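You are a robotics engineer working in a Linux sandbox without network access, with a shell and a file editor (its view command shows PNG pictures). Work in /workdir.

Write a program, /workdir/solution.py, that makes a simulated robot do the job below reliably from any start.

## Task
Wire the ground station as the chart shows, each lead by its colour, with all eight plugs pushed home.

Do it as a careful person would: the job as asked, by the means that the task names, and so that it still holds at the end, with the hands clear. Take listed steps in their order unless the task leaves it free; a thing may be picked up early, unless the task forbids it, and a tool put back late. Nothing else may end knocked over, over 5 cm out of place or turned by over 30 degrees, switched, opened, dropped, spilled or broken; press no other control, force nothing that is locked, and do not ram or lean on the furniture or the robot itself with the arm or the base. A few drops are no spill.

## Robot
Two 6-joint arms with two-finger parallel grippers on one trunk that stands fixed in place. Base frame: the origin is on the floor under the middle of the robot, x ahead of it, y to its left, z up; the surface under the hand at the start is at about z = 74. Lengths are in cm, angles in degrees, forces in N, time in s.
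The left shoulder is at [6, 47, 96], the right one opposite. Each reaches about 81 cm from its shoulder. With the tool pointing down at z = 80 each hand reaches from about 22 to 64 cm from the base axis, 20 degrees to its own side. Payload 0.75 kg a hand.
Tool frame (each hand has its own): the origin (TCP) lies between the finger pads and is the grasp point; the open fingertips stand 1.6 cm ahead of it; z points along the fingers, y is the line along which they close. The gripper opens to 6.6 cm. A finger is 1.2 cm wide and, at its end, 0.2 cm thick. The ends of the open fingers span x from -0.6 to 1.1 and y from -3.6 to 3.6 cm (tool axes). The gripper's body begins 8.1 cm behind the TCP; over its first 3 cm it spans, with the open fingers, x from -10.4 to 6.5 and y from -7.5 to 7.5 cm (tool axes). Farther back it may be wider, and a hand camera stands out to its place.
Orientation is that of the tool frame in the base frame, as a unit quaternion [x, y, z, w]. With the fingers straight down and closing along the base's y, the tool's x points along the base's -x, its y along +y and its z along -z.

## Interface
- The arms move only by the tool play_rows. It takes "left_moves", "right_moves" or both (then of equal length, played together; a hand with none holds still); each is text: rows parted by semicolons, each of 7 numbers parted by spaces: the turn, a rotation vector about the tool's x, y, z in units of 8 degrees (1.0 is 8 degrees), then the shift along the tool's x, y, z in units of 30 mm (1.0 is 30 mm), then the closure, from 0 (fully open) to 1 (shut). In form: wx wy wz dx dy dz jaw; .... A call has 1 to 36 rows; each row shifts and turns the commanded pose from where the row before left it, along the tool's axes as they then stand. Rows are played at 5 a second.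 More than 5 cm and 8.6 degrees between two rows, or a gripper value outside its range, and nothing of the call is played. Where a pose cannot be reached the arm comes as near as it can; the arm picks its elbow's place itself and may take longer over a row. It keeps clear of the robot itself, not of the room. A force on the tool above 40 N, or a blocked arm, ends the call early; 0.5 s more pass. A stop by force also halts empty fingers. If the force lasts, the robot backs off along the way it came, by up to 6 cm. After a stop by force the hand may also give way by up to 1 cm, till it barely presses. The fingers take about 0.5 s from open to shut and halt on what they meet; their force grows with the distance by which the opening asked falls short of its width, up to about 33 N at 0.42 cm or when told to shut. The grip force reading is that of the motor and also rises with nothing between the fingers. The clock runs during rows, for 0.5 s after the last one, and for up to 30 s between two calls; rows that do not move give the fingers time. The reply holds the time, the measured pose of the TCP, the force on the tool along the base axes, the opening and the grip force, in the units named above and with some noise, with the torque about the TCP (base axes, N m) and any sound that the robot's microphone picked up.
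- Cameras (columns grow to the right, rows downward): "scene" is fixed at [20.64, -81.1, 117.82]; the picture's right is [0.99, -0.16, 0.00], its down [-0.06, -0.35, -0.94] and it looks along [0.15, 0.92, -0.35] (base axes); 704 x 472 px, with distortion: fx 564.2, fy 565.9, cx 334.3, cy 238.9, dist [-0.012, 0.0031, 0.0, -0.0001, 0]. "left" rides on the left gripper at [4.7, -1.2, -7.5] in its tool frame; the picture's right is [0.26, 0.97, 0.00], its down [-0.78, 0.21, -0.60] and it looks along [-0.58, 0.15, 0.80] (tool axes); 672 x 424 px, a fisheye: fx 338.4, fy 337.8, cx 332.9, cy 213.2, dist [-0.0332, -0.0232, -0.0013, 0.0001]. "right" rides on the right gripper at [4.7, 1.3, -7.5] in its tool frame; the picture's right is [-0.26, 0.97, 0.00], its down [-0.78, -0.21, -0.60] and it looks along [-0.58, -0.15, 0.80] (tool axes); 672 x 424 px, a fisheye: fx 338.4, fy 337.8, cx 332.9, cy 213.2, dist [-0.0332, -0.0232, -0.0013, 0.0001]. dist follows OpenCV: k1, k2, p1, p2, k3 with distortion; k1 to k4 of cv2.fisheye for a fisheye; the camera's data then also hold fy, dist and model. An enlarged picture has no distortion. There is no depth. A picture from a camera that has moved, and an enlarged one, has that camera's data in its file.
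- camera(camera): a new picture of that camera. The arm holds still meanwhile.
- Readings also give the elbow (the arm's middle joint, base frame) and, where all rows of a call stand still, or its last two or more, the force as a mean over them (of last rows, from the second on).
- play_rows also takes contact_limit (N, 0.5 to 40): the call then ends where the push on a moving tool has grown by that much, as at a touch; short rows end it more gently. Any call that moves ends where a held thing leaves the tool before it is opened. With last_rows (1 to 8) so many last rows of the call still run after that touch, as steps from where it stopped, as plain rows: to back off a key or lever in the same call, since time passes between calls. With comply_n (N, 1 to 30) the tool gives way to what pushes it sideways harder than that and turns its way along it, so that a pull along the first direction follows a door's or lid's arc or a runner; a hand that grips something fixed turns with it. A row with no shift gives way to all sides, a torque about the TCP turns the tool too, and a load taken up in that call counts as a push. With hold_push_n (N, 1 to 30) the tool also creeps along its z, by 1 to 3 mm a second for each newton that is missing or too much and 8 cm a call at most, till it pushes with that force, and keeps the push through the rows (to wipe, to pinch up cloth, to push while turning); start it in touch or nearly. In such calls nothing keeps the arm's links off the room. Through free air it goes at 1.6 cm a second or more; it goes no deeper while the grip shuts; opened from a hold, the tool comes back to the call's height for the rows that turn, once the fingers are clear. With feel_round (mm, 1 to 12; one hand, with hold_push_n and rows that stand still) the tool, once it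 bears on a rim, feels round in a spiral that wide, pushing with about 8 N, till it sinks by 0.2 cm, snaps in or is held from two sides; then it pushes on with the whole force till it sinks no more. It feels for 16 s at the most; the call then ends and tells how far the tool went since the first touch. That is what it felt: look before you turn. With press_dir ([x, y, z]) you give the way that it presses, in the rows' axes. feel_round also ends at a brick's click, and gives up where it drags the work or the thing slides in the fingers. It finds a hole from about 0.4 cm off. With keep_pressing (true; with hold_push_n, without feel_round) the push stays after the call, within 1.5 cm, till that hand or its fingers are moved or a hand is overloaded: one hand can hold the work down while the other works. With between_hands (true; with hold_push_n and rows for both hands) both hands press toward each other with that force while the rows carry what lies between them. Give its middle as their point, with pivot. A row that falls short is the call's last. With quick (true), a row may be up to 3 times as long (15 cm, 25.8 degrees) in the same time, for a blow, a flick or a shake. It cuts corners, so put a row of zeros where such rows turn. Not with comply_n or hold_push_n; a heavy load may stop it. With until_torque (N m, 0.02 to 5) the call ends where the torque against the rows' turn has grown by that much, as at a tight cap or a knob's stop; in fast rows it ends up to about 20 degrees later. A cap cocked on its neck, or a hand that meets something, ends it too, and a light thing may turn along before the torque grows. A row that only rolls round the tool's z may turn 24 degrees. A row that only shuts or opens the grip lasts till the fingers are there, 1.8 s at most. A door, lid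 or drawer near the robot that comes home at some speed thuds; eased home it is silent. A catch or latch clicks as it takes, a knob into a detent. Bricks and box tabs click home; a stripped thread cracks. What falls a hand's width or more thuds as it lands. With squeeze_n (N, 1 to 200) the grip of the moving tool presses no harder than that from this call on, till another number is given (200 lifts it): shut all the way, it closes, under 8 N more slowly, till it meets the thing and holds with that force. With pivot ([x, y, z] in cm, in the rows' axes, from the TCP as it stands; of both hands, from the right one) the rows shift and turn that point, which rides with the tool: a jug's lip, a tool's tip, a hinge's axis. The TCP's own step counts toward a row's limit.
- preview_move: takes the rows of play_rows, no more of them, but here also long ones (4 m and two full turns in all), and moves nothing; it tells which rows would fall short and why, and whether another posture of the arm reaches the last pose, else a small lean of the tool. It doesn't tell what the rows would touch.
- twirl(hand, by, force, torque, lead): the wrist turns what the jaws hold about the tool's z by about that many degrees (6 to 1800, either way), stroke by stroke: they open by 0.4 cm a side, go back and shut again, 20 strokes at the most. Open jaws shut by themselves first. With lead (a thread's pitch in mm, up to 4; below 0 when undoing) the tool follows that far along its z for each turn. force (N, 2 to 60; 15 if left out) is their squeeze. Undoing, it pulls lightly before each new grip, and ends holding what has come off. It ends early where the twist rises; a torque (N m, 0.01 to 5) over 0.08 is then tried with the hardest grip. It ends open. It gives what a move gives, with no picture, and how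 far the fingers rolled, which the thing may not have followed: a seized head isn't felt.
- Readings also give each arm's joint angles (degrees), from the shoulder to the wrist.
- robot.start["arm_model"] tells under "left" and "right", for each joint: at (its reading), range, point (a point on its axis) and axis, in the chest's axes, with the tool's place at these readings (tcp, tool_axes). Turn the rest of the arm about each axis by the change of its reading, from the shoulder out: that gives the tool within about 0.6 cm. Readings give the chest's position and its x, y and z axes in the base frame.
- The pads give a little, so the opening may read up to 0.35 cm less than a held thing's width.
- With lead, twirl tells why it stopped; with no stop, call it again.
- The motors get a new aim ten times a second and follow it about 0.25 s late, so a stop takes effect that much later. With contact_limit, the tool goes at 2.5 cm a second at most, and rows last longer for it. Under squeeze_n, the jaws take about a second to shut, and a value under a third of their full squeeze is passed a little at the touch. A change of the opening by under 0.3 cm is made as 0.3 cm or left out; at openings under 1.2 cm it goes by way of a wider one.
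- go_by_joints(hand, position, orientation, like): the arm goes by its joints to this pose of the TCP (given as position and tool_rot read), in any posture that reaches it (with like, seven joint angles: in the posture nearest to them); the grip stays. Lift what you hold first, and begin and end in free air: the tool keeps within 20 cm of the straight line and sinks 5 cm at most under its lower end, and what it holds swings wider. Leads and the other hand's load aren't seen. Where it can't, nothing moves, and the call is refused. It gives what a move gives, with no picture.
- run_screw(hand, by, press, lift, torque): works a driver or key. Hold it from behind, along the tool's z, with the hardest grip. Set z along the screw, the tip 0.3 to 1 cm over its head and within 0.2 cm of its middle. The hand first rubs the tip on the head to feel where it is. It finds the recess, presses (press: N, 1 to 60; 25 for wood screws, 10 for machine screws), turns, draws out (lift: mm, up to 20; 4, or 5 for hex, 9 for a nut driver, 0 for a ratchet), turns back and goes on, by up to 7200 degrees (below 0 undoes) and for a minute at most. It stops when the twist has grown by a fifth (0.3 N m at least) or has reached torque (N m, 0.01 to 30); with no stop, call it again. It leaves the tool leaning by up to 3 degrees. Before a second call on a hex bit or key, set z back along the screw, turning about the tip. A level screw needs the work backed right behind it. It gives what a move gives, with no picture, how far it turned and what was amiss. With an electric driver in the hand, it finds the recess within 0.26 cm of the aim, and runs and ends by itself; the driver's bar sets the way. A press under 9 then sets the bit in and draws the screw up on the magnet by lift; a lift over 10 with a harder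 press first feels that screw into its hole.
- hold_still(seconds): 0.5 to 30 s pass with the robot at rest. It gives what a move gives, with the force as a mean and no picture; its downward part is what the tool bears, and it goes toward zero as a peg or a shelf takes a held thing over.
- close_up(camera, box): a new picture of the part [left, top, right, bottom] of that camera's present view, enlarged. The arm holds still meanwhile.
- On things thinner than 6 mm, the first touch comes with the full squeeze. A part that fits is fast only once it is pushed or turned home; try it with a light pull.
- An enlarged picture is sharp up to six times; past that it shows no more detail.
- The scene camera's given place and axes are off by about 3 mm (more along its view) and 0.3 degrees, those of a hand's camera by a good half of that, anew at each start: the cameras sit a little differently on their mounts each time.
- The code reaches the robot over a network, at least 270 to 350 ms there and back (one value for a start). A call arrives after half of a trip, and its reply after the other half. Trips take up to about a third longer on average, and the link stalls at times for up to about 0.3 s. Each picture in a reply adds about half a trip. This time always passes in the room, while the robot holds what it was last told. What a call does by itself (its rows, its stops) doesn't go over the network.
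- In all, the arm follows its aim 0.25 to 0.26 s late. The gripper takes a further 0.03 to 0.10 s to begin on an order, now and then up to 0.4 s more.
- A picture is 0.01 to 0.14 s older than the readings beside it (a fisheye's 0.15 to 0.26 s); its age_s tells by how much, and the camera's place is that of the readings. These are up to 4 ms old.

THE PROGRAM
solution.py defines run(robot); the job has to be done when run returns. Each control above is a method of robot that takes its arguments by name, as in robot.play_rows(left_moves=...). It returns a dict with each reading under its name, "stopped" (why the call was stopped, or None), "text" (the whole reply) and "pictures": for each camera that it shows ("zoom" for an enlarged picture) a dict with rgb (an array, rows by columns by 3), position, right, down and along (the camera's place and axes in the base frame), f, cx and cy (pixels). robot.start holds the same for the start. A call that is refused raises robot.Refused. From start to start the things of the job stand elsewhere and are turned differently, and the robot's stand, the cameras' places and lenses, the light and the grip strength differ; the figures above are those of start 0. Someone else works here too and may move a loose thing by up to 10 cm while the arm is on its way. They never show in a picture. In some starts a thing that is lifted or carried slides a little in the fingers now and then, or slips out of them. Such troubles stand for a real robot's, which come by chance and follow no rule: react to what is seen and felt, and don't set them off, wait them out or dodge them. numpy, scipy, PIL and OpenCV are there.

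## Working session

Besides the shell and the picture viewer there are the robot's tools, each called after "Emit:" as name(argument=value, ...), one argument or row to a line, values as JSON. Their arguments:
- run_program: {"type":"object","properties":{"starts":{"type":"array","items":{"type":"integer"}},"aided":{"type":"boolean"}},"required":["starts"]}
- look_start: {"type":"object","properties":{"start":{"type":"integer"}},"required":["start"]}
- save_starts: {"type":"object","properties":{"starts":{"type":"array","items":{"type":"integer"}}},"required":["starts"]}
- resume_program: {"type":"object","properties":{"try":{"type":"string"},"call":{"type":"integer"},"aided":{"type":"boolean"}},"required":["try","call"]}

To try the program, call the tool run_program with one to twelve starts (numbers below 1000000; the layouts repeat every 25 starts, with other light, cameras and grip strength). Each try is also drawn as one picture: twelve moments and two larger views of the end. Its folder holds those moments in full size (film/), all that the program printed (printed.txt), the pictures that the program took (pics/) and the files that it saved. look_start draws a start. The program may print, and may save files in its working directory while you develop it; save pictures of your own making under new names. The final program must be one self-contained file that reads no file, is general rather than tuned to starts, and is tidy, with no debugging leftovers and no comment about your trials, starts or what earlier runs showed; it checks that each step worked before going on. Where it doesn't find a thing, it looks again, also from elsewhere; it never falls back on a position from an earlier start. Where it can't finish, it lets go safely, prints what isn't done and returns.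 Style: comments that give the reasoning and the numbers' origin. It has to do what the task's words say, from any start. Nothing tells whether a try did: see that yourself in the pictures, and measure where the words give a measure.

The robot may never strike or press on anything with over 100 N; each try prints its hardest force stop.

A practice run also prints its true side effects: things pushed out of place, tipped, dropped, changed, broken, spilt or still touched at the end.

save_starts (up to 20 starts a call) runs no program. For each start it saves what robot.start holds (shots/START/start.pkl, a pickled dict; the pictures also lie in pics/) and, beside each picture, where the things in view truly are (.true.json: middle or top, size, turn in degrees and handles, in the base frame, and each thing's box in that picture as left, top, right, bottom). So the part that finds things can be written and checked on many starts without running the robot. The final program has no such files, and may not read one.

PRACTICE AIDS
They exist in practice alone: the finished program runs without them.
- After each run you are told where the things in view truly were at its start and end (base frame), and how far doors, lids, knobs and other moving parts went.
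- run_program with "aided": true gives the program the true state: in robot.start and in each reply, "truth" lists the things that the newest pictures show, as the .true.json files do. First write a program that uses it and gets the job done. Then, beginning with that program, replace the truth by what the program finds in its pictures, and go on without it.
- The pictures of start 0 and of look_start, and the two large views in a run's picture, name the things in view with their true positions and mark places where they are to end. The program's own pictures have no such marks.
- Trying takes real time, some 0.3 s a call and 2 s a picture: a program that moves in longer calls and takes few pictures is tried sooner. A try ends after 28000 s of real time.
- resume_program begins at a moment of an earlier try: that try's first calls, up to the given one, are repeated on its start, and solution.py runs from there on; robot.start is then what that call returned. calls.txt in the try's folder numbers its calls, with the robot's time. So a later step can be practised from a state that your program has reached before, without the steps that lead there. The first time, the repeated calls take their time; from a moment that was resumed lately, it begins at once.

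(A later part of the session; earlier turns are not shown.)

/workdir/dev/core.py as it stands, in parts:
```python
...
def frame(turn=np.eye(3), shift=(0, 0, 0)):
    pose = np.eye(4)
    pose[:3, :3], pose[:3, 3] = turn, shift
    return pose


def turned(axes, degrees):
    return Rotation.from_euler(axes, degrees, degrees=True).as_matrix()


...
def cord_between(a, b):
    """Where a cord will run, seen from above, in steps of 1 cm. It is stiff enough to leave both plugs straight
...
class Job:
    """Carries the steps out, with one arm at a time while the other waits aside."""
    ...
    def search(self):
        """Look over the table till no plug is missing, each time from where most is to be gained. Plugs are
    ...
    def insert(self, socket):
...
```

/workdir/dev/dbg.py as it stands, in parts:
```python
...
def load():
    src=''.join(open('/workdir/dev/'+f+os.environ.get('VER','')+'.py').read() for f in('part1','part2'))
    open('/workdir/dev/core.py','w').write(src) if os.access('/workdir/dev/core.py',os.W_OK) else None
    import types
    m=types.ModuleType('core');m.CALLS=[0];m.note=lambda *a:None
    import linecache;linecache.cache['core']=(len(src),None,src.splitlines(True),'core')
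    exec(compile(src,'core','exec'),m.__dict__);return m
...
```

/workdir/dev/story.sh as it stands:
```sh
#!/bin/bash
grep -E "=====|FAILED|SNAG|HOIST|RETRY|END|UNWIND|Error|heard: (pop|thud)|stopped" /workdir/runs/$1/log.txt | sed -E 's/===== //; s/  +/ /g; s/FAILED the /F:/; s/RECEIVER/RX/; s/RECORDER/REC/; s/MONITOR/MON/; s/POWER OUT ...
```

```bash
cd /workdir; for s in 022_start57 027_start207 033_start207 033_start357 038_start1057; do echo "== $s"; bash dev/story.sh $s | cut -c1-1100; done; grep -E "loose|order|relay|=====|FAILED" runs/040_start1132/log.txt | head -48 | cut -c1-230; cat dev/pick.py; cat dev/sheet.py
```

```text
== 022_start57
[5] black [-9.1 20.2] L25 P A;[41] black [-12.6 14.1] R25 [-15. 4.5];[58] red [-9.7 9. ] R25 P B;[91] red [-7.8 3.8] R25 RX DC IN;[121] yellow [ -7.5 -10.7] R25 [-11. -6.];[123] F:moved;[123] yellow [ -7.2 -10. ] R25 REC AV IN;[155] white [-15.8 -15.4] R15 MON AV IN;[188] white [-11.3 -21.5] R25 REC AV OUT;[222] black [-13.8 4.5] R25 [-7. -3.];[226] SNAG RX DC IN 0.0 1.32;[234] F:drag;[236] yellow [-1.2 -3.6] R0 [-11. -25.5];[238] F:moved;[238] black [-17.6 2.7] R15 [-7. -3.];[252] yellow [-1.2 -3.6] R-25 [-21. -25.5];[254] FAILED a seated plug leaves the fingers no room;[254] yellow REC AV IN R25 [-15. -4.5];[266] pop;[275] yellow [-2.7 -3.6] R25 RX AV OUT;[309] black [-7.5 -0.6] R25 MON DC IN;[339] yellow [-16.1 -10.5] R25 REC AV IN;[394] END 8;
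== 027_start207
[5] black [-9.2 20.3] L25 P A;[39] black [-12.5 14. ] R25 [-15. 4.5];[54] red [-9.8 9.1] R35 P B;[87] red [-7.8 3.8] R25 RX DC IN;[118] yellow [ -7.6 -10.6] R0 [-11. -6.];[120] F:moved;[120] white [-15.8 -15.4] R15 [-21. -12.];[134] yellow [ -7.2 -10.2] R25 REC AV IN;[179] yellow REC AV IN R25 [ -7. -18.];[190] pop;[193] HOIST [-12. -6. 41.];[202] black [-13.8 4.3] R25 MON DC IN;[206] SNAG RX DC IN 0.30 0.83;[214] F:drag;[216] black [-9. 1.9] R15 MON DC IN;[220] SNAG RX DC IN 0.39 0.61;[222] STOP force;[222] FAILED STOP force;[225] black [-9.1 2. ] R35 MON DC IN;[237] F:socket is not where it should be;[241] pop;[249] red RX DC IN R25 RECEIVER DC IN;[255] F:socket is empty;[279] yellow [-3.6 0.1] R25 RX AV OUT;[315] yellow RX AV OUT R25 [-19. 4.5];[326] pop;[336] red [-3.7 3.2] R35 RX DC IN;[338] F:moved;[341] red [-6.7 2.7] R15 RX DC IN;[372] yellow [-19.5 7.1] R25 RX AV OUT;[374] F:moved;[374] yellow [-17. 7.7] R15 RX AV OUT;[401] STOP force;[402] RETRY;[423] snap | STOP force;[431] black [-7.5 -0.8] R15 MON DC IN;[435] SNAG RX AV OUT 0.0 1.13;[435] FAILED a cord stays over the plu
== 033_start207
[5] black [-9.2 20.3] L25 P A;[40] black [-12.6 14.1] R25 [-15. 4.5];[55] red [-9.9 9.1] R35 P B;[87] red [-7.8 3.8] R25 RX DC IN;[117] yellow [ -7.4 -10.8] R25 [-11. -6.];[119] F:moved;[119] white [-12.5 -21.7] R15 REC AV OUT;[157] white [-15.6 -15. ] R15 [-19. -12.];[171] yellow [-7.4 -9.8] R25 REC AV IN;[215] yellow REC AV IN R25 [-9. -4.5];[227] pop;[229] HOIST [ -8. -16. 41.];[238] white [-18.1 -11.4] R15 MON AV IN;[266] yellow [-9.3 -5. ] R15 REC AV IN;[304] black [-10.3 5.1] R15 [-7. -3.];[308] SNAG RX DC IN 0.72 0.27;[312] pop;[316] F:drag;[322] red RX DC IN R25 RECEIVER DC IN;[328] F:socket is empty;[350] black [-10.1 5.9] R25 [-21. 1.5];[364] yellow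 [-14.6 6.6] R25 RX AV OUT;[376] F:drag;[378] yellow [-11.3 1.7] R15 RX AV OUT;[385] F:plug sits badly in the fingers;[393] red [-10.2 8.9] R35 RX DC IN;[413] RETRY;[433] yellow [-10.8 -3.3] R35 RX AV OUT;[465] black [-19.8 1.7] R25 MON DC IN;[467] F:moved;[467] black [-18.3 1.3] R15 MON DC IN;[520] END 8;
== 033_start357
[5] black [-9.1 20.2] L25 P A;[41] black [-12.5 14. ] R25 [-15. 4.5];[56] red [-9.7 9.2] R25 P B;[90] red [-7.8 3.8] R25 RX DC IN;[121] yellow [ -7.6 -10.6] R0 [-11. -6.];[123] F:moved;[123] white [-15.9 -15.4] R15 [-21. -12.];[137] yellow [ -7.3 -10.1] R25 REC AV IN;[179] yellow REC AV IN R25 [ -7. -16.5];[191] pop;[193] HOIST [-12. -4. 41.];[204] black [-13.5 4.5] R25 MON DC IN;[208] SNAG RX DC IN 0.38 0.84;[209] F:hand does not get to the plug;[212] black [-12.9 5.9] R15 MON DC IN;[216] SNAG RX DC IN 0.59 0.74;[218] STOP force;[218] FAILED STOP force;[221] black [-12.8 5.8] R15 MON DC IN;[225] SNAG RX DC IN 0.36 0.86;[225] FAILED a cord stays over the plug;[228] red RX DC IN R25 [-21. 7.5];[239] pop;[248] black [-13. 5.7] R15 [-7. -1.5];[262] yellow [-7.7 7.3] R25 RX AV OUT;[295] red [-20.6 11.1] R25 RX DC IN;[297] F:moved;[299] red [-17.8 9.1] R15 RX DC IN;[320] RETRY;[341] black [-7.4 -1. ] R35 MON DC IN;[370] yellow [ -6.5 -16. ] R25 REC AV IN;[400] white [-12.5 -21.2] R15 REC AV OUT;[432] white [-20. -11.6] R15 MON AV IN;[487] END 8;
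== 038_start1057
[5] black [-8.9 20. ] L25 P A;[41] black [-12.5 14.1] R25 [-15. 4.5];[56] red [-9.8 9.1] R25 P B;[87] red [-7.8 3.8] R25 RX DC IN;[118] yellow [ -7.6 -10.7] R25 [-9. -6.];[120] F:moved;[120] yellow [ -7.3 -10.1] R25 REC AV IN;[163] yellow REC AV IN R25 [-9. -3.];[176] pop;[178] HOIST [-16. 8. 41.];[188] white [-12.6 -21.7] R15 REC AV OUT;[208] RETRY;[232] white [-15.5 -14.7] R15 MON AV IN;[262] yellow [-9. -3.] R25 REC AV IN;[295] red RX DC IN R25 [-7. 12.];[306] pop;[315] black [-14.1 5.7] R25 MON DC IN;[346] yellow [-4.5 8.9] R25 RX AV OUT;[377] red [-5.1 12. ] R25 RX DC IN;[379] F:moved;[379] red P B R25 [-17. 19.5];[390] pop;[392] HOIST [-16. 2. 41.];[411] red [-17.3 19.1] L35 P B;[446] red [-9.8 1.7] R35 RX DC IN;[448] F:moved;[450] red [-10.3 1.5] R15 RX DC IN;[452] F:moved;[452] red [-9.6 0.2] R0 [-19. 3.];[454] F:moved;[456] red [-10.4 1.6] R25 RX DC IN;[458] F:moved;[458] red [-9.3 -0.2] R-25 [-19. 3.];[462] SNAG MON DC IN 0.0 1.27;[462] FAILED a cord stays over the plug;[465] black MON DC IN R25 [-19. 3.];[475] pop;[484] red [-8. 0.7] R0 [-11. 9.];[498] red [-7.4 7.8] R35 R
[3] loose white(-12,-22,27:0.99) white(-16,-15,27:1.00) yellow(-8,-11,-15:0.91) yellow(-4,-4,-12:0.93) red(-8,4,30:0.99) red(-10,9,24:0.99) black(-12,13,-57:0.46) black(-9,20,-27:0.96)
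[5] loose white(-13,-22,27:1.17) white(-16,-15,27:1.18) yellow(-8,-11,-15:0.69) yellow(-4,-4,-12:0.69) red(-8,4,27:1.16) red(-10,9,21:1.17) black(-13,14,-27:0.95) black(-9,20,-27:0.69)
[5] order 55.7 black 20 ('POWER OUT A', np.float64(1.0)) [0. 0. 0. 0. 0. 0. 0. 0.] [0. 0. 0. 0. 0. 0. 0. 0.]
[5] ===== black [-9.1 20.3] left 25 POWER OUT A
[10] loose white(-13,-22,27:0.69) white(-16,-15,27:0.69) yellow(-8,-11,-15:0.69) yellow(-4,-4,-12:0.69) red(-8,4,27:0.69) red(-10,9,21:0.90) black(-13,14,-30:1.17) black(-9,21,-30:1.18)
[41] loose white(-13,-22,27:0.69) white(-16,-15,138:0.70) yellow(-8,-11,-18:0.90) yellow(-4,-4,-12:0.69) red(-8,4,27:0.69) red(-10,9,21:0.69) black(-12,14,-24:0.91)
[41] order 51.4 red 9 ('POWER OUT B', np.float64(5.4)) [0. 0. 0. 0. 0. 0. 0.] [0. 0. 0. 0. 0. 0. 1.]
[41] relay 36.8
[41] ===== black [-12.4  14. ] right 25 [-15.    4.5]
[44] loose white(-13,-22,27:0.69) white(-16,-15,138:0.69) yellow(-8,-11,-18:0.69) yellow(-4,-4,-12:0.69) red(-8,4,27:0.69) red(-10,9,18:0.98) black(-13,14,-27:1.19)
[56] loose white(-12,-22,24:1.19) white(-16,-15,24:1.19) yellow(-8,-11,-18:0.69) yellow(-4,-4,-12:0.69) red(-8,4,27:1.17) black(-14,5,-45:0.78) red(-10,9,21:1.17)
[56] order 36.5 red 9 ('POWER OUT B', np.float64(5.5)) [0. 0. 0. 0. 0. 0. 0.] [0.  0.  0.  0.  0.  0.2 0. ]
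[56] ===== red [-9.8  9.1] right 35 POWER OUT B
[58] loose white(-12,-22,24:0.69) white(-16,-15,24:0.69) yellow(-8,-11,-18:0.69) yellow(-4,-4,-12:0.90) red(-8,4,27:1.15) black(-14,5,138:0.88) red(-10,9,21:1.19)
[105] loose white(-12,-22,27:1.18) white(-16,-15,27:1.19) yellow(-8,-11,-15:0.93) yellow(-4,-4,-24:1.13) red(-8,4,33:0.97) black(-15,7,-63:0.96)
[105] order 38.5 red 4 ('RECEIVER DC IN', np.float64(1.3)) [0.  0.  0.  0.  0.  0.7] [0. 0. 0. 0. 0. 1.]
[105] ===== red [-7.7  3.8] right 25 RECEIVER DC IN
[107] loose white(-12,-22,27:0.69) white(-16,-15,27:0.69) yellow(-7,-11,-18:0.93) yellow(-4,-4,-21:1.15) red(-8,4,33:1.20) black(-15,7,-63:0.69)
[137] order 38.6 yellow -11 ('RECORDER AV IN', np.float64(0.0)) [0. 0. 0. 0. 1.] [0. 1. 0. 0. 1.]
[137] relay 25.8
[137] ===== yellow [ -7.5 -10.7] right 25 [-11.  -6.]
[139] loose white(-12,-22,24:1.14) white(-16,-15,27:1.18) yellow(-7,-10,-54:1.19) yellow(-5,-2,-96:0.99) black(-15,7,-63:0.69)
[139] FAILED the plug is not where it was seen
[139] ===== yellow [-7.4 -9.8] right 15 [-13.   -4.5]
[141] loose white(-12,-22,24:0.69) white(-16,-15,27:1.19) yellow(-7,-10,-54:1.18) yellow(-5,-2,-96:0.69) black(-15,7,-63:0.69)
[155] loose white(-13,-22,27:0.95) white(-16,-16,27:1.20) yellow(-13,-5,-6:0.91) black(-14,6,-57:0.88)
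[157] loose white(-13,-22,27:0.69) white(-16,-15,27:0.92) yellow(-13,-5,-9:1.08) yellow(-4,7,-15:0.90) black(-15,7,-69:0.91)
[157] order 56.4 white -22 ('RECORDER AV OUT', np.float64(0.5)) [0. 0. 0. 1. 1.] [0. 0. 0. 1. 1.]
[157] ===== white [-12.9 -21.9] right 15 RECORDER AV OUT
[159] loose white(-13,-22,27:1.20) white(-16,-16,30:1.15) yellow(-13,-5,-9:0.69) yellow(-4,7,-15:0.69) black(-15,7,-69:0.69)
[189] loose white(-16,-15,30:0.99) yellow(-13,-5,-9:1.10) black(-14,6,-63:0.86) yellow(-5,7,-18:0.90)
[189] order 54.7 white -15 ('MONITOR AV IN', np.float64(0.6)) [0. 0. 1. 1.] [0. 0. 1. 1.]
[189] ===== white [-15.7 -15. ] right 15 MONITOR AV IN
[191] loose white(-16,-15,30:1.20) yellow(-13,-5,-9:0.69) black(-14,6,-63:0.69) yellow(-5,7,-18:0.69)
[221] order 53.4 yellow -5 ('RECORDER AV IN', np.float64(0.0)) [0. 1. 1.] [0. 1. 1.]
[221] ===== yellow [-13.1  -4.8] right 25 RECORDER AV IN
[223] loose yellow(-13,-5,-6:1.17) black(-14,6,-84:0.70) yellow(-5,7,-18:0.69)
[255] loose black(-13,4,-63:0.77) yellow(-4,7,0:0.89)
[255] order 41.9 black 4 ('MONITOR DC IN', np.float64(0.1)) [0.3 1. ] [0.  1.2]
[255] ===== black [-13.2   3.7] right 25 MONITOR DC IN
[257] loose black(-13,4,-63:0.88) yellow(-4,6,9:1.02)
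[267] FAILED the plug had to be drawn clear first
[269] loose black(-8,2,-36:0.95) yellow(-3,7,18:1.07)
[269] order 38.4 black 2 ('MONITOR DC IN', np.float64(2.5)) [0. 1.] [0.  1.2]
[269] ===== black [-8.5  1.6] right 15 MONITOR DC IN
[271] loose black(-9,2,-39:1.15) yellow(-3,7,18:1.05)
[301] order 35.3 yellow 7 ('RECEIVER AV OUT', np.float64(36.0)) [1.2] [0]
[301] relay 71.6
import sys,glob,os,cv2,numpy as np
d=glob.glob('/workdir/runs/'+sys.argv[1])[0];ns=[int(a) for a in sys.argv[2].split(',')];w=int(sys.argv[3]) if sys.argv[3:] else 500;cols=int(sys.argv[4]) if sys.argv[4:] else 3
have=sorted(int(os.path.basename(f)[:-4]) for f in glob.glob(d+'/ov/*.jpg'))
ims=[]
for n in ns:
    n=max([h for h in have if h<=n]);i=cv2.imread(f'{d}/ov/{n:03d}.jpg');h=int(w*0.66);s=min(w/i.shape[1],h/i.shape[0]);i=cv2.resize(i,None,fx=s,fy=s,interpolation=cv2.INTER_AREA)
    o=np.zeros((h,w,3),np.uint8);o[:i.shape[0],:i.shape[1]]=i[:h,:w];cv2.putText(o,str(n),(4,18),0,0.6,(255,255,255),2);ims.append(o)
while len(ims)%cols:ims.append(0*ims[0])
if os.path.exists('/workdir/pics/a.png'):os.remove('/workdir/pics/a.png')
cv2.imwrite('/workdir/pics/a.png',np.vstack([np.hstack(ims[k:k+cols]) for k in range(0,len(ims),cols)]))
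import sys, glob, cv2, numpy as np, os
run,lo,hi=sys.argv[1],int(sys.argv[2]),int(sys.argv[3]); kind=sys.argv[4] if sys.argv[4:] else ''; w=int(sys.argv[5]) if sys.argv[5:] else 200; cols=int(sys.argv[6]) if sys.argv[6:] else 9
fs=[(int(os.path.basename(f).split('_')[0]),f) for f in glob.glob(f'/workdir/runs/{run}/pics/*.png')]
fs=[(n,f) for n,f in sorted(fs) if lo<=n<=hi and (('zoom' in f) if kind=='z' else ('zoom' not in f) if kind=='w' else True)]
h=w if kind=='z' else int(w*.66)
ims=[]
for n,f in fs:
    i=cv2.imread(f)[::-1,::-1]; s=min(w/i.shape[1],h/i.shape[0]); i=cv2.resize(i,None,fx=s,fy=s,interpolation=cv2.INTER_AREA)
    o=np.zeros((h,w,3),np.uint8); o[:i.shape[0],:i.shape[1]]=i[:h,:w]; cv2.putText(o,str(n),(4,16),0,0.55,(255,255,255),2); ims.append(o)
while len(ims)%cols: ims.append(0*ims[0])
if os.path.exists('/workdir/pics/a.png'): os.remove('/workdir/pics/a.png')
cv2.imwrite('/workdir/pics/a.png',np.vstack([np.hstack(ims[k:k+cols]) for k in range(0,len(ims),cols)])); print(len(fs))
```

View /workdir/runs/040_start1132/film.png

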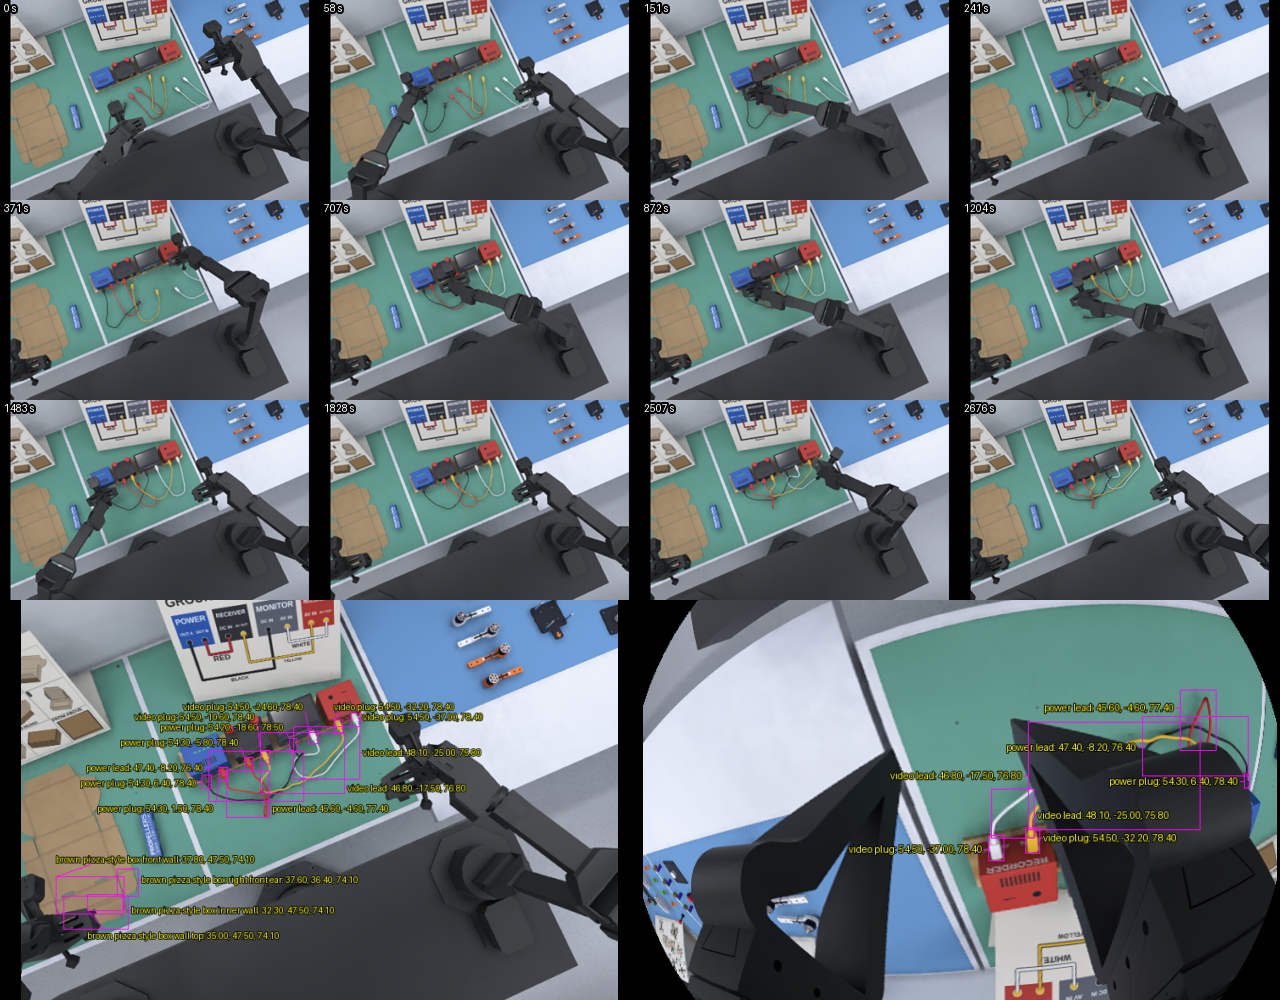

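```bash
cd /workdir; cat > dev/hoiststat.py <<'E'
import glob,re,sys
for d in sorted(glob.glob('/workdir/runs/0[2-9]*_start*')):
    try:L=open(d+'/log.txt').read().splitlines()
    except FileNotFoundError:continue
    step=None;loose=''
    for i,l in enumerate(L):
        if '=====' in l:step=l;before=loose
        if ' loose ' in l:loose=l
        if 'HOIST' in l:
            col=step.split('=====')[1].split()[0]
            after=[]
            for k in L[i+1:]:
                if '=====' in k:break
                if ' loose ' in k:after=re.findall(col+r'\([^)]*\)',k)
            print(d.split('/')[-1],re.sub(r'\s+',' ',step.replace('=====','')),'| was',' '.join(x[len(col):] for x in re.findall(col+r'\([^)]*\)',before)),'| top',re.sub(r'\s+',' ',l.split('HOIST')[1]),'->',' '.join(a[len(col):] for a in after))
E
python dev/hoiststat.py | cut -c1-220; sed -n '/    def hoist/,/def lay_down/p' dev/part2.py
```

```text
020_start25 [543] black POWER OUT A left 25 [-7. 22.5] | was  | top  [-12. 12. 41.] -> (-13,-5,147:0.76) (-7,23,21:0.88)
020_start25 [717] black POWER OUT A left 25 [-7. 25.5] | was  | top  [-8. 14. 41.] -> (-14,9,-18:0.89) (-7,27,33:1.02)
020_start26 [567] black POWER OUT A left 15 [-7. 24.] | was  | top  [-12. 12. 41.] -> (-18,6,-36:0.89) (-7,24,0:1.06)
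020_start26 [912] black POWER OUT A left 25 [-7. 24.] | was  | top  [-8. 12. 41.] -> (-9,2,-30:0.79) (-7,24,0:1.10)
020_start36 [196] red [-15.8 26. ] left 25 [-9. 22.5] | was (-16,26,30:0.94) | top  [-8. 10. 41.] -> (-12,19,6:0.93) (-10,25,0:0.91)
027_start207 [179] yellow RECORDER AV IN right 25 [ -7. -18.] | was (-1,-3,-90:0.46) | top  [-12. -6. 41.] -> (-7,-18,-24:0.81) (-5,8,9:0.85)
027_start216 [288] yellow RECORDER AV IN right 15 [ -9. -25.5] | was  | top  [ -8. -16. 41.] -> (-9,-25,3:0.78) (-13,-15,21:0.84)
027_start216 [311] red POWER OUT B left 25 [-7. 27.] | was (-3,11,57:1.19) | top  [-16. 14. 41.] -> (-14,14,-21:0.98) (-7,27,0:0.90)
027_start221 [401] red POWER OUT B left 25 [-7. 18.] | was (-3,9,60:0.71) | top  [-12. 8. 41.] -> (-16,6,69:0.95) (-7,18,-12:0.96)
027_start224 [16] red [-11.5 3.3] left 25 [-7. 4.5] | was (-11,3,-36:0.94) | top  [-8. 18. 41.] -> (-7,4,0:0.49) (-9,14,9:0.86)
027_start224 [87] red [-8.5 14.7] left 25 [-9. 10.5] | was (-8,15,0:1.01) | top  [-16. 24. 41.] -> (-9,10,0:1.18) (-22,18,111:0.69)
027_start224 [137] red [-22.2 18.6] left 0 [-7. 18.] | was (-22,19,111:0.69) | top  [-8. 28. 41.] -> (-20,19,57:1.19) (-3,21,36:0.81)
027_start224 [332] yellow RECEIVER AV OUT right 35 [-11. -4.5] | was  | top  [ -8. -16. 41.] -> (-12,-10,-12:0.72) (-11,-5,24:0.73)
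027_start224 [474] yellow RECORDER AV IN right 15 [-13. -25.5] | was  | top  [-12. -16. 41.] -> (-13,-25,0:0.59) (-8,-13,15:0.48)
027_start224 [532] yellow [-12.8 -25.1] right 15 [ -7. -16.5] | was (-13,-25,-3:0.61) | top  [-16. -4. 41.] -> (-7,-16,0:0.77)
027_start224 [558] yellow [ -7.2 -16.5] right 25 [ -7. -25.5] | was (-7,-16,0:0.77) | top  [-8. -8. 41.] -> 
027_start224 [620] black MONITOR DC IN right 25 [-7. 1.5] | was (-3,6,-54:0.87) | top  [-16. -10. 41.] -> (-7,2,15:0.97) (-10,11,-6:1.05)
033_start207 [215] yellow RECORDER AV IN right 25 [-9. -4.5] | was (-1,-4,-84:0.50) | top  [ -8. -16. 41.] -> (-9,-5,18:0.81) (-8,5,9:0.98)
033_start216 [304] black [-7.1 21.7] left 35 [-9. 12.] | was (-7,22,9:0.69) | top  [-8. 24. 41.] -> (-8,11,-45:1.12) (-20,20,48:0.69)
033_start221 [224] yellow RECORDER AV IN right 25 [-7. -4.5] | was  | top  [ -8. -16. 41.] -> (-15,-10,39:0.96) (-10,-5,-36:0.95)
033_start357 [179] yellow RECORDER AV IN right 25 [ -7. -16.5] | was (-1,-4,-81:0.53) | top  [-12. -4. 41.] -> (-7,-16,-21:1.04) (-5,8,3:0.93)
038_start1032 [120] yellow [-7.7 -9.5] right 25 [-13. -4.5] | was (-8,-10,-51:1.19) (-4,-0,-90:0.99) | top  [-12. 8. 41.] -> (-13,-5,-9:0.92) (-6,6,-24:0.96)
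038_start1041 [469] black POWER OUT A left 25 [-9. 21.] | was (-5,-3,-78:0.83) | top  [-8. 26. 41.] -> (-9,7,-3:0.76) (-9,21,-12:0.86)
038_start1041 [766] black POWER OUT A left 15 [-7. 21.] | was (-3,-3,-78:0.76) | top  [-8. 26. 41.] -> (-13,21,69:0.88) (-11,26,48:0.94)
038_start1046 [276] red POWER OUT B left 25 [-7. 12.] | was  | top  [-16. 26. 41.] -> (-8,12,21:0.97) (-21,23,81:0.98)
038_start1057 [163] yellow RECORDER AV IN right 25 [-9. -3.] | was (-1,-3,-84:0.54) | top  [-16. 8. 41.] -> (-9,-3,3:0.87) (-4,6,-15:0.83)
038_start1057 [379] red POWER OUT B right 25 [-17. 19.5] | was (-2,14,36:0.70) | top  [-16. 2. 41.] -> (-10,1,72:0.71) (-17,19,18:0.69)
038_start1091 [319] black [-6.6 20.4] left 35 [-7. 15.] | was (-5,-0,-144:0.93) (-7,20,48:0.93) | top  [-16. 26. 41.] -> (-18,16,42:0.72) (-15,17,21:0.96)
039_start1016 [54] black [-6.8 23.2] left 25 [-11. 24.] | was (-2,23,102:0.70) (-7,23,24:1.10) | top  [-8. 12. 41.] -> (-7,21,15:0.82) (-11,25,-12:0.86)
040_start1132 [139] yellow [-7.4 -9.8] right 15 [-13. -4.5] | was (-7,-10,-54:1.19) (-5,-2,-96:0.99) | top  [-16. 8. 41.] -> (-13,-5,-9:1.08) (-4,7,-15:0.90)
040_start1132 [406] red POWER OUT B right 35 [-7. 12.] | was  | top  [-16. 0. 41.] -> (-3,4,-75:0.76) (-6,13,21:1.18)
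040_start1132 [439] red [-6. 12.8] right 25 [-19. 18.] | was (-3,4,-75:0.76) (-6,13,21:1.18) | top  [-16. 10. 41.] -> (-5,4,162:0.77) (-19,19,63:0.98)
040_start1132 [522] red POWER OUT B right 25 [-7. 12.] | was (-3,4,-63:0.76) | top  [-16. 0. 41.] -> 
040_start1157 [165] yellow RECORDER AV IN right 25 [-9. -3.] | was (-1,-4,-84:0.47) | top  [-16. 8. 41.] -> (-9,-4,18:0.96)
040_start1157 [199] yellow [-9. -3.5] right 15 [-7. 0.] | was (-9,-4,18:0.96) | top  [-16. -12. 41.] -> (-25,-16,-84:0.69) (-7,-1,-30:0.69)
040_start1157 [608] white MONITOR AV IN right 15 [ -7. -21.] | was  | top  [-16. -10. 41.] -> (-6,-22,39:0.99) (-20,-12,102:1.20)
    def hoist(self, spot):
        """Lift the held plug by its cord's length, which draws the other one to a clear place under the hand, some
        12 cm beside the spot. The hand points forward, so that the arm reaches that high and the cord hangs from
        the boot without a kink."""
        def cost(top):
            x, y, _ = top[:3, 3]
            return posture_cost(self.arm, top) + self.bench.crowding(x - 4, y) + 0.3 * abs(abs(y - spot[1, 3]) - 12)

        top = min((frame(pointing(60), at) for at in grid([-8, -12, -16], np.arange(-30, 31, 2), [CORD_LENGTH + 3])),
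                  key=cost)
        note("HOIST", top[:3, 3])
        self.arm.move(top, step=1.2)
        self.hints.append(lying(*top[:2, 3], 0))
        # Lowered backward, the hanging plug comes to lie with its pin toward the station.
        self.arm.move(shifted(top, x=-10, z=-16), step=1.2)

    def lay_down(self, spot, height=6.5):
```

```bash
cd /workdir; python dev/sheet.py 040_start1132 0 160 w 420 4; ls runs/040_start1132/pics | head -3; ls runs/040_start1132/ov | head -3
```

```text
18
000_left.json
000_left.png
000_right.json
003.jpg
005.jpg
008.jpg
```

View /workdir/pics/a.png

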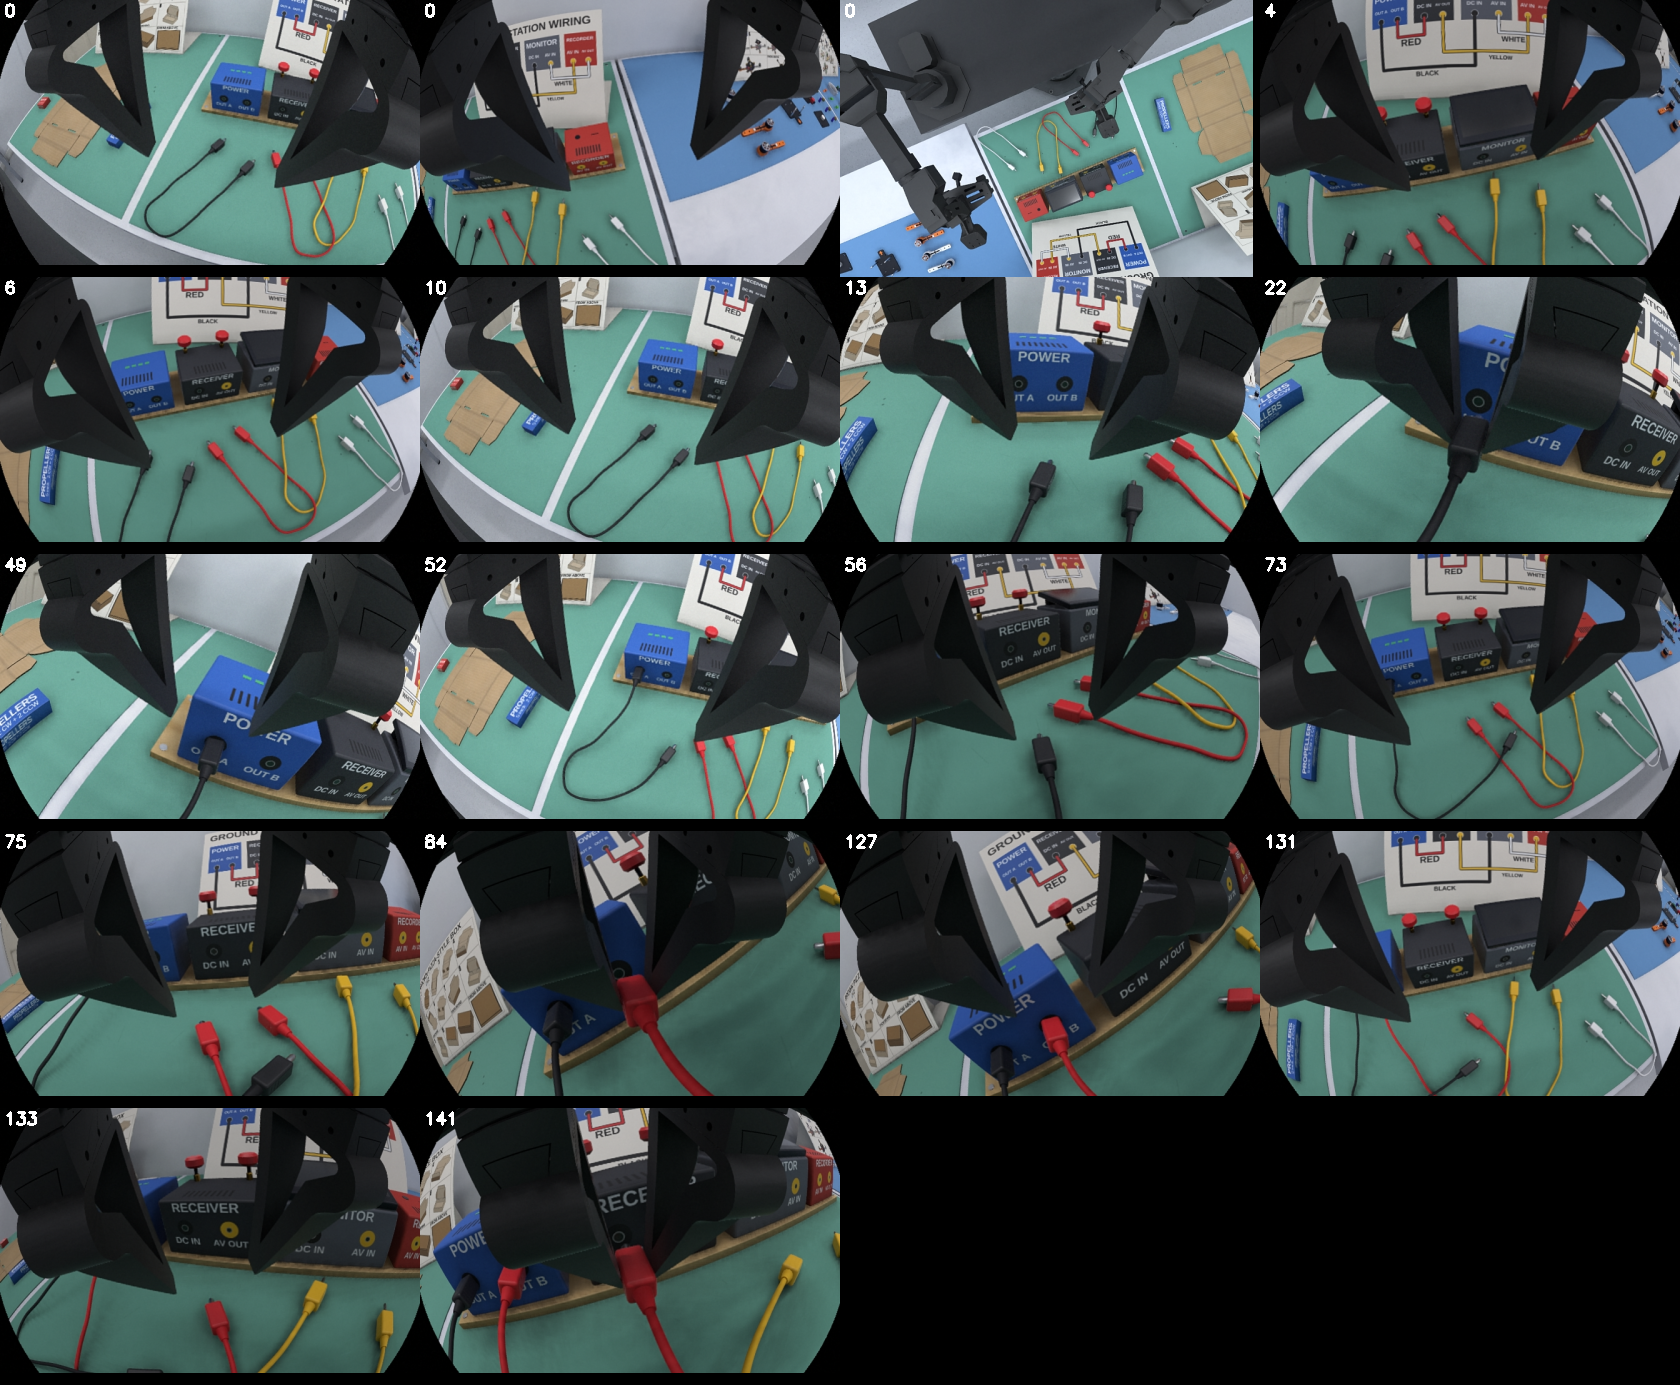

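```bash
cd /workdir; python dev/sheet.py 040_start1132 165 215 w 560 3; python - <<'E'
import cv2
a=cv2.imread('/workdir/pics/a.png');i=cv2.imread('/workdir/runs/040_start1132/pics/056_right.png');print(a.shape,None if i is None else i.shape)
E
```

```text
7
(1107, 1680, 3) (424, 672, 3)
```

View /workdir/pics/a.png

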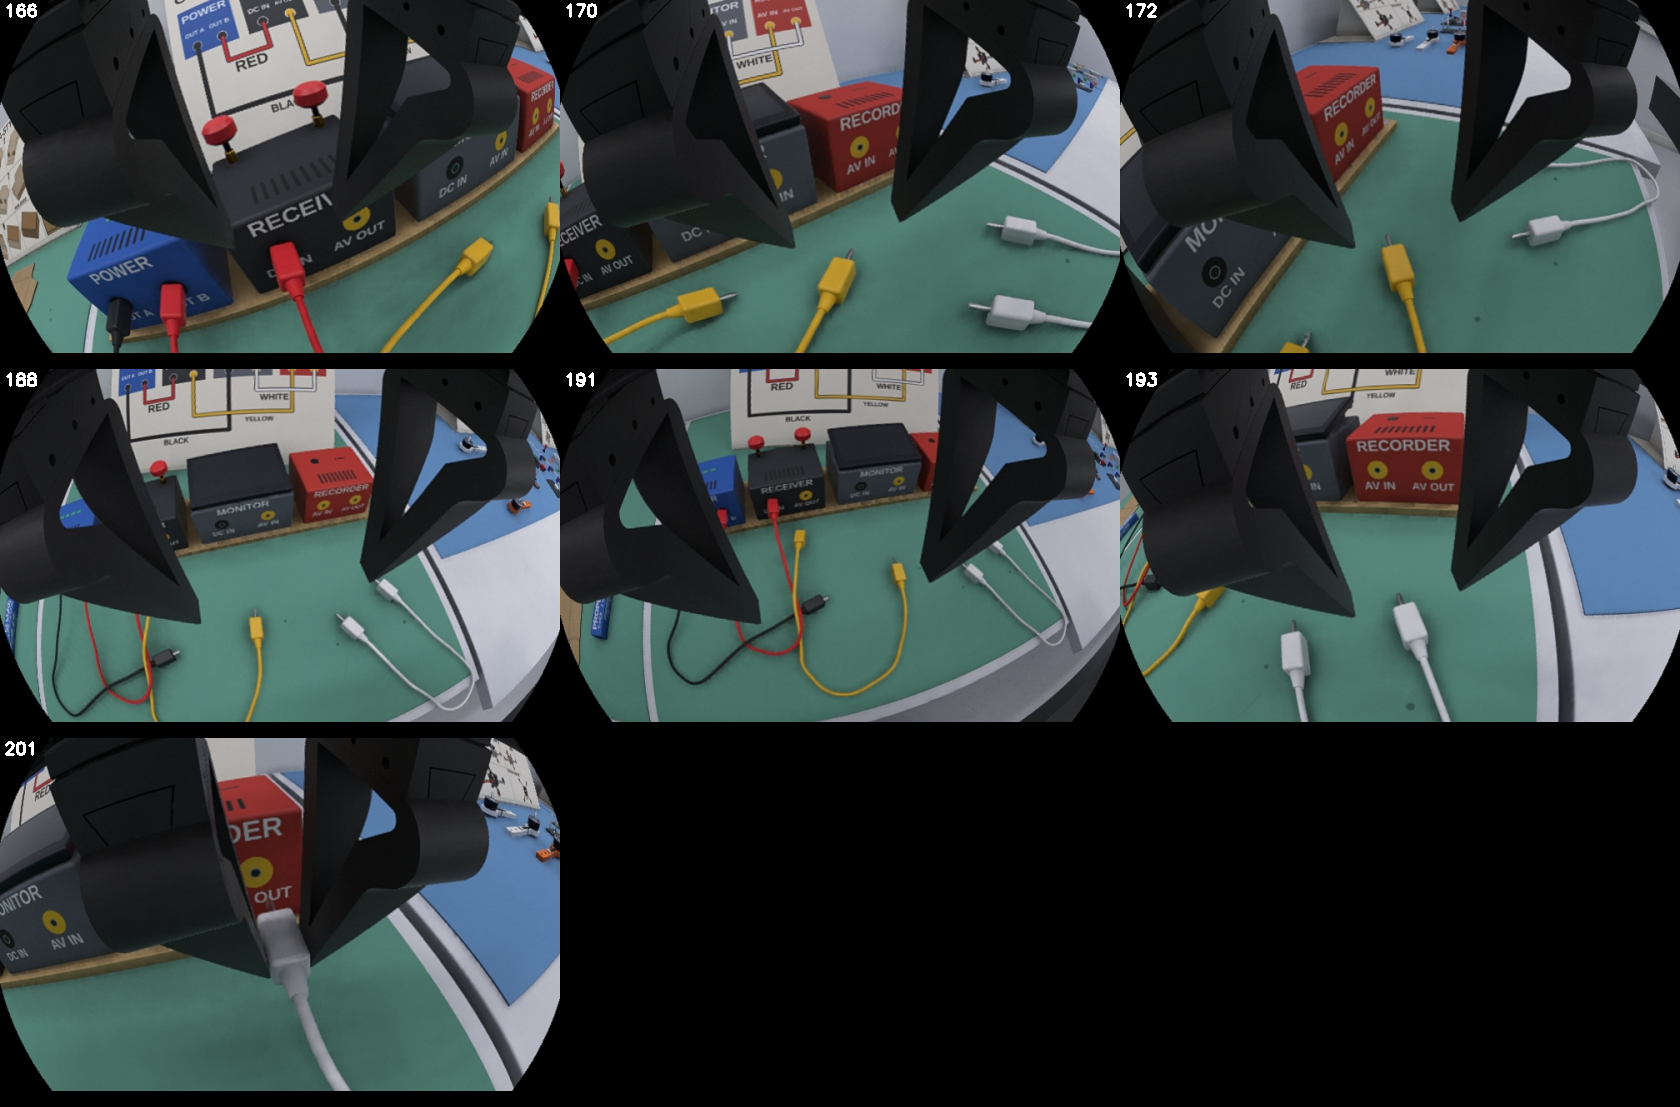

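```bash
cd /workdir; tail -n 2 runs/040_start1132/calls.txt | cut -c1-150; python - <<'E'
import glob,re,collections
T=collections.defaultdict(list)
for d in sorted(glob.glob('/workdir/runs/0*_start*')):
    r,s=re.search(r'(\d+)_start(\d+)',d).groups()
    if int(r) not in (27,33,34,36,38,40,24,22):continue
    try:n=len(open(d+'/calls.txt').read().splitlines())
    except FileNotFoundError:continue
    T[int(s)%25].append(f'{int(r)}:{n}')
for k in sorted(T):print(k,' '.join(T[k]))
E
cat > dev/t_cross.py <<'E'
import sys;sys.path.insert(0,'/workdir/dev')
import dbg,pickle,numpy as np,json,itertools
m=dbg.load();m.note=lambda *a:None;m.SHOW=lambda *a:None
class R:Refused=Exception
for n in range(25):
    r=R();r.start=pickle.load(open(f'/workdir/shots/{n}/start.pkl','rb'));job=m.Job(r);base=job.arms[0].base
    T=[t for t in json.load(open(f'/workdir/shots/{n}/pics/000_scene.true.json'))['things'] if 'plug' in t['name']]
    if len(T)!=8:print(n,'only',len(T));continue
    P=[base@m.frame(m.turned('z',t['yaw']+90),t['centre']) for t in T];C={c:m.cord_between(P[2*k],P[2*k+1]) for k,c in enumerate(['red','black','yellow','white'])}
    out=[f'{a}x{b}' for a,b in itertools.combinations(C,2) if np.linalg.norm(C[a][:,None]-C[b][None],axis=-1).min()<0.7]
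    print(n,out,'near board:',[(c[0],round(p[0,3],1),round(p[1,3])) for c,p in zip('rrbbyyww',P) if p[0,3]>-5.5])
E
python dev/t_cross.py
```

```text
1216 2671.3 s play_rows
1217 2675.3 s play_rows
0 22:601 27:1111 33:299 34:305
1 22:335 34:400
2 24:375 27:393 33:438 34:353
3 34:310
4 24:349 34:418
5 24:323 34:323
6 24:307 34:358
7 22:394 27:660 33:520 33:487 34:408 38:565 38:587 40:1217 40:771
8 22:467 27:308 34:302
9 22:317 27:324 34:318
10 24:387 34:317
11 22:366 27:361 33:362 33:384 34:360 40:371 40:380
12 24:302 33:305 36:315
13 22:372 27:345 36:364
14 22:323 27:363 36:315
15 24:314 36:305
16 24:425 27:569 33:556 36:932 38:989 38:512 38:995 38:1022 40:338 40:374 40:333
17 24:323 33:312 33:333 36:439 38:313 40:300 40:365
18 24:392 36:329 40:314
19 24:327 36:342
20 22:326 27:412 36:372 38:313
21 22:453 27:740 33:404 36:773 38:498 38:515 38:450 38:343 40:469 40:389
22 22:307 36:317
23 24:358 36:436
24 22:434 27:905 33:378
0 ['yellowxwhite'] near board: [('b', np.float64(-4.8), 31), ('b', np.float64(-4.9), 23), ('y', np.float64(-4.9), -5), ('y', np.float64(-3.2), -12)]
1 [] near board: [('w', np.float64(-4.8), -26)]
2 [] near board: []
3 [] near board: [('r', np.float64(-4.4), 2)]
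4 [] near board: [('b', np.float64(-5.3), 26), ('b', np.float64(-2.8), 20), ('w', np.float64(-5.4), -18)]
5 ['redxyellow'] near board: [('r', np.float64(-2.6), 11), ('r', np.float64(-3.5), 4)]
6 ['redxblack'] near board: [('r', np.float64(-4.6), 21), ('r', np.float64(-3.8), 13)]
7 ['redxyellow'] near board: [('y', np.float64(-3.4), -4)]
8 [] near board: [('r', np.float64(-5.1), 3), ('b', np.float64(-3.6), 20)]
9 ['redxblack'] near board: []
10 ['redxblack'] near board: [('r', np.float64(-3.8), 10), ('b', np.float64(-5.3), 18)]
11 ['yellowxwhite'] near board: [('b', np.float64(-2.1), 24), ('b', np.float64(-4.9), 17), ('w', np.float64(-2.3), -15)]
12 [] near board: [('y', np.float64(-4.3), -10), ('w', np.float64(-3.7), -26)]
13 [] near board: [('b', np.float64(-2.8), 25), ('w', np.float64(-5.5), -24)]
14 ['redxyellow'] near board: [('y', np.float64(-5.3), -2)]
15 [] near board: [('b', np.float64(-5.0), 27), ('w', np.float64(-5.3), -27)]
16 ['redxblack'] near board: [('b', np.float64(-3.9), 16)]
17 [] near board: [('y', np.float64(-2.9), -2), ('y', np.float64(-3.0), -9), ('w', np.float64(-4.4), -19), ('w', np.float64(-4.2), -26)]
18 ['redxyellow'] near board: [('r', np.float64(-4.0), 3), ('y', np.float64(-4.1), -2), ('y', np.float64(-5.2), -9), ('w', np.float64(-3.3), -12), ('w', np.float64(-3.7), -20)]
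19 [] near board: [('b', np.float64(-5.0), 24)]
20 [] near board: [('w', np.float64(-3.6), -23)]
21 ['redxyellow'] near board: [('w', np.float64(-4.0), -21)]
22 ['redxyellow'] near board: [('r', np.float64(-3.4), 9), ('r', np.float64(-2.9), 2), ('w', np.float64(-4.0), -23)]
23 [] near board: [('r', np.float64(-4.3), 14)]
24 ['redxblack'] near board: [('y', np.float64(-5.4), -5)]
```

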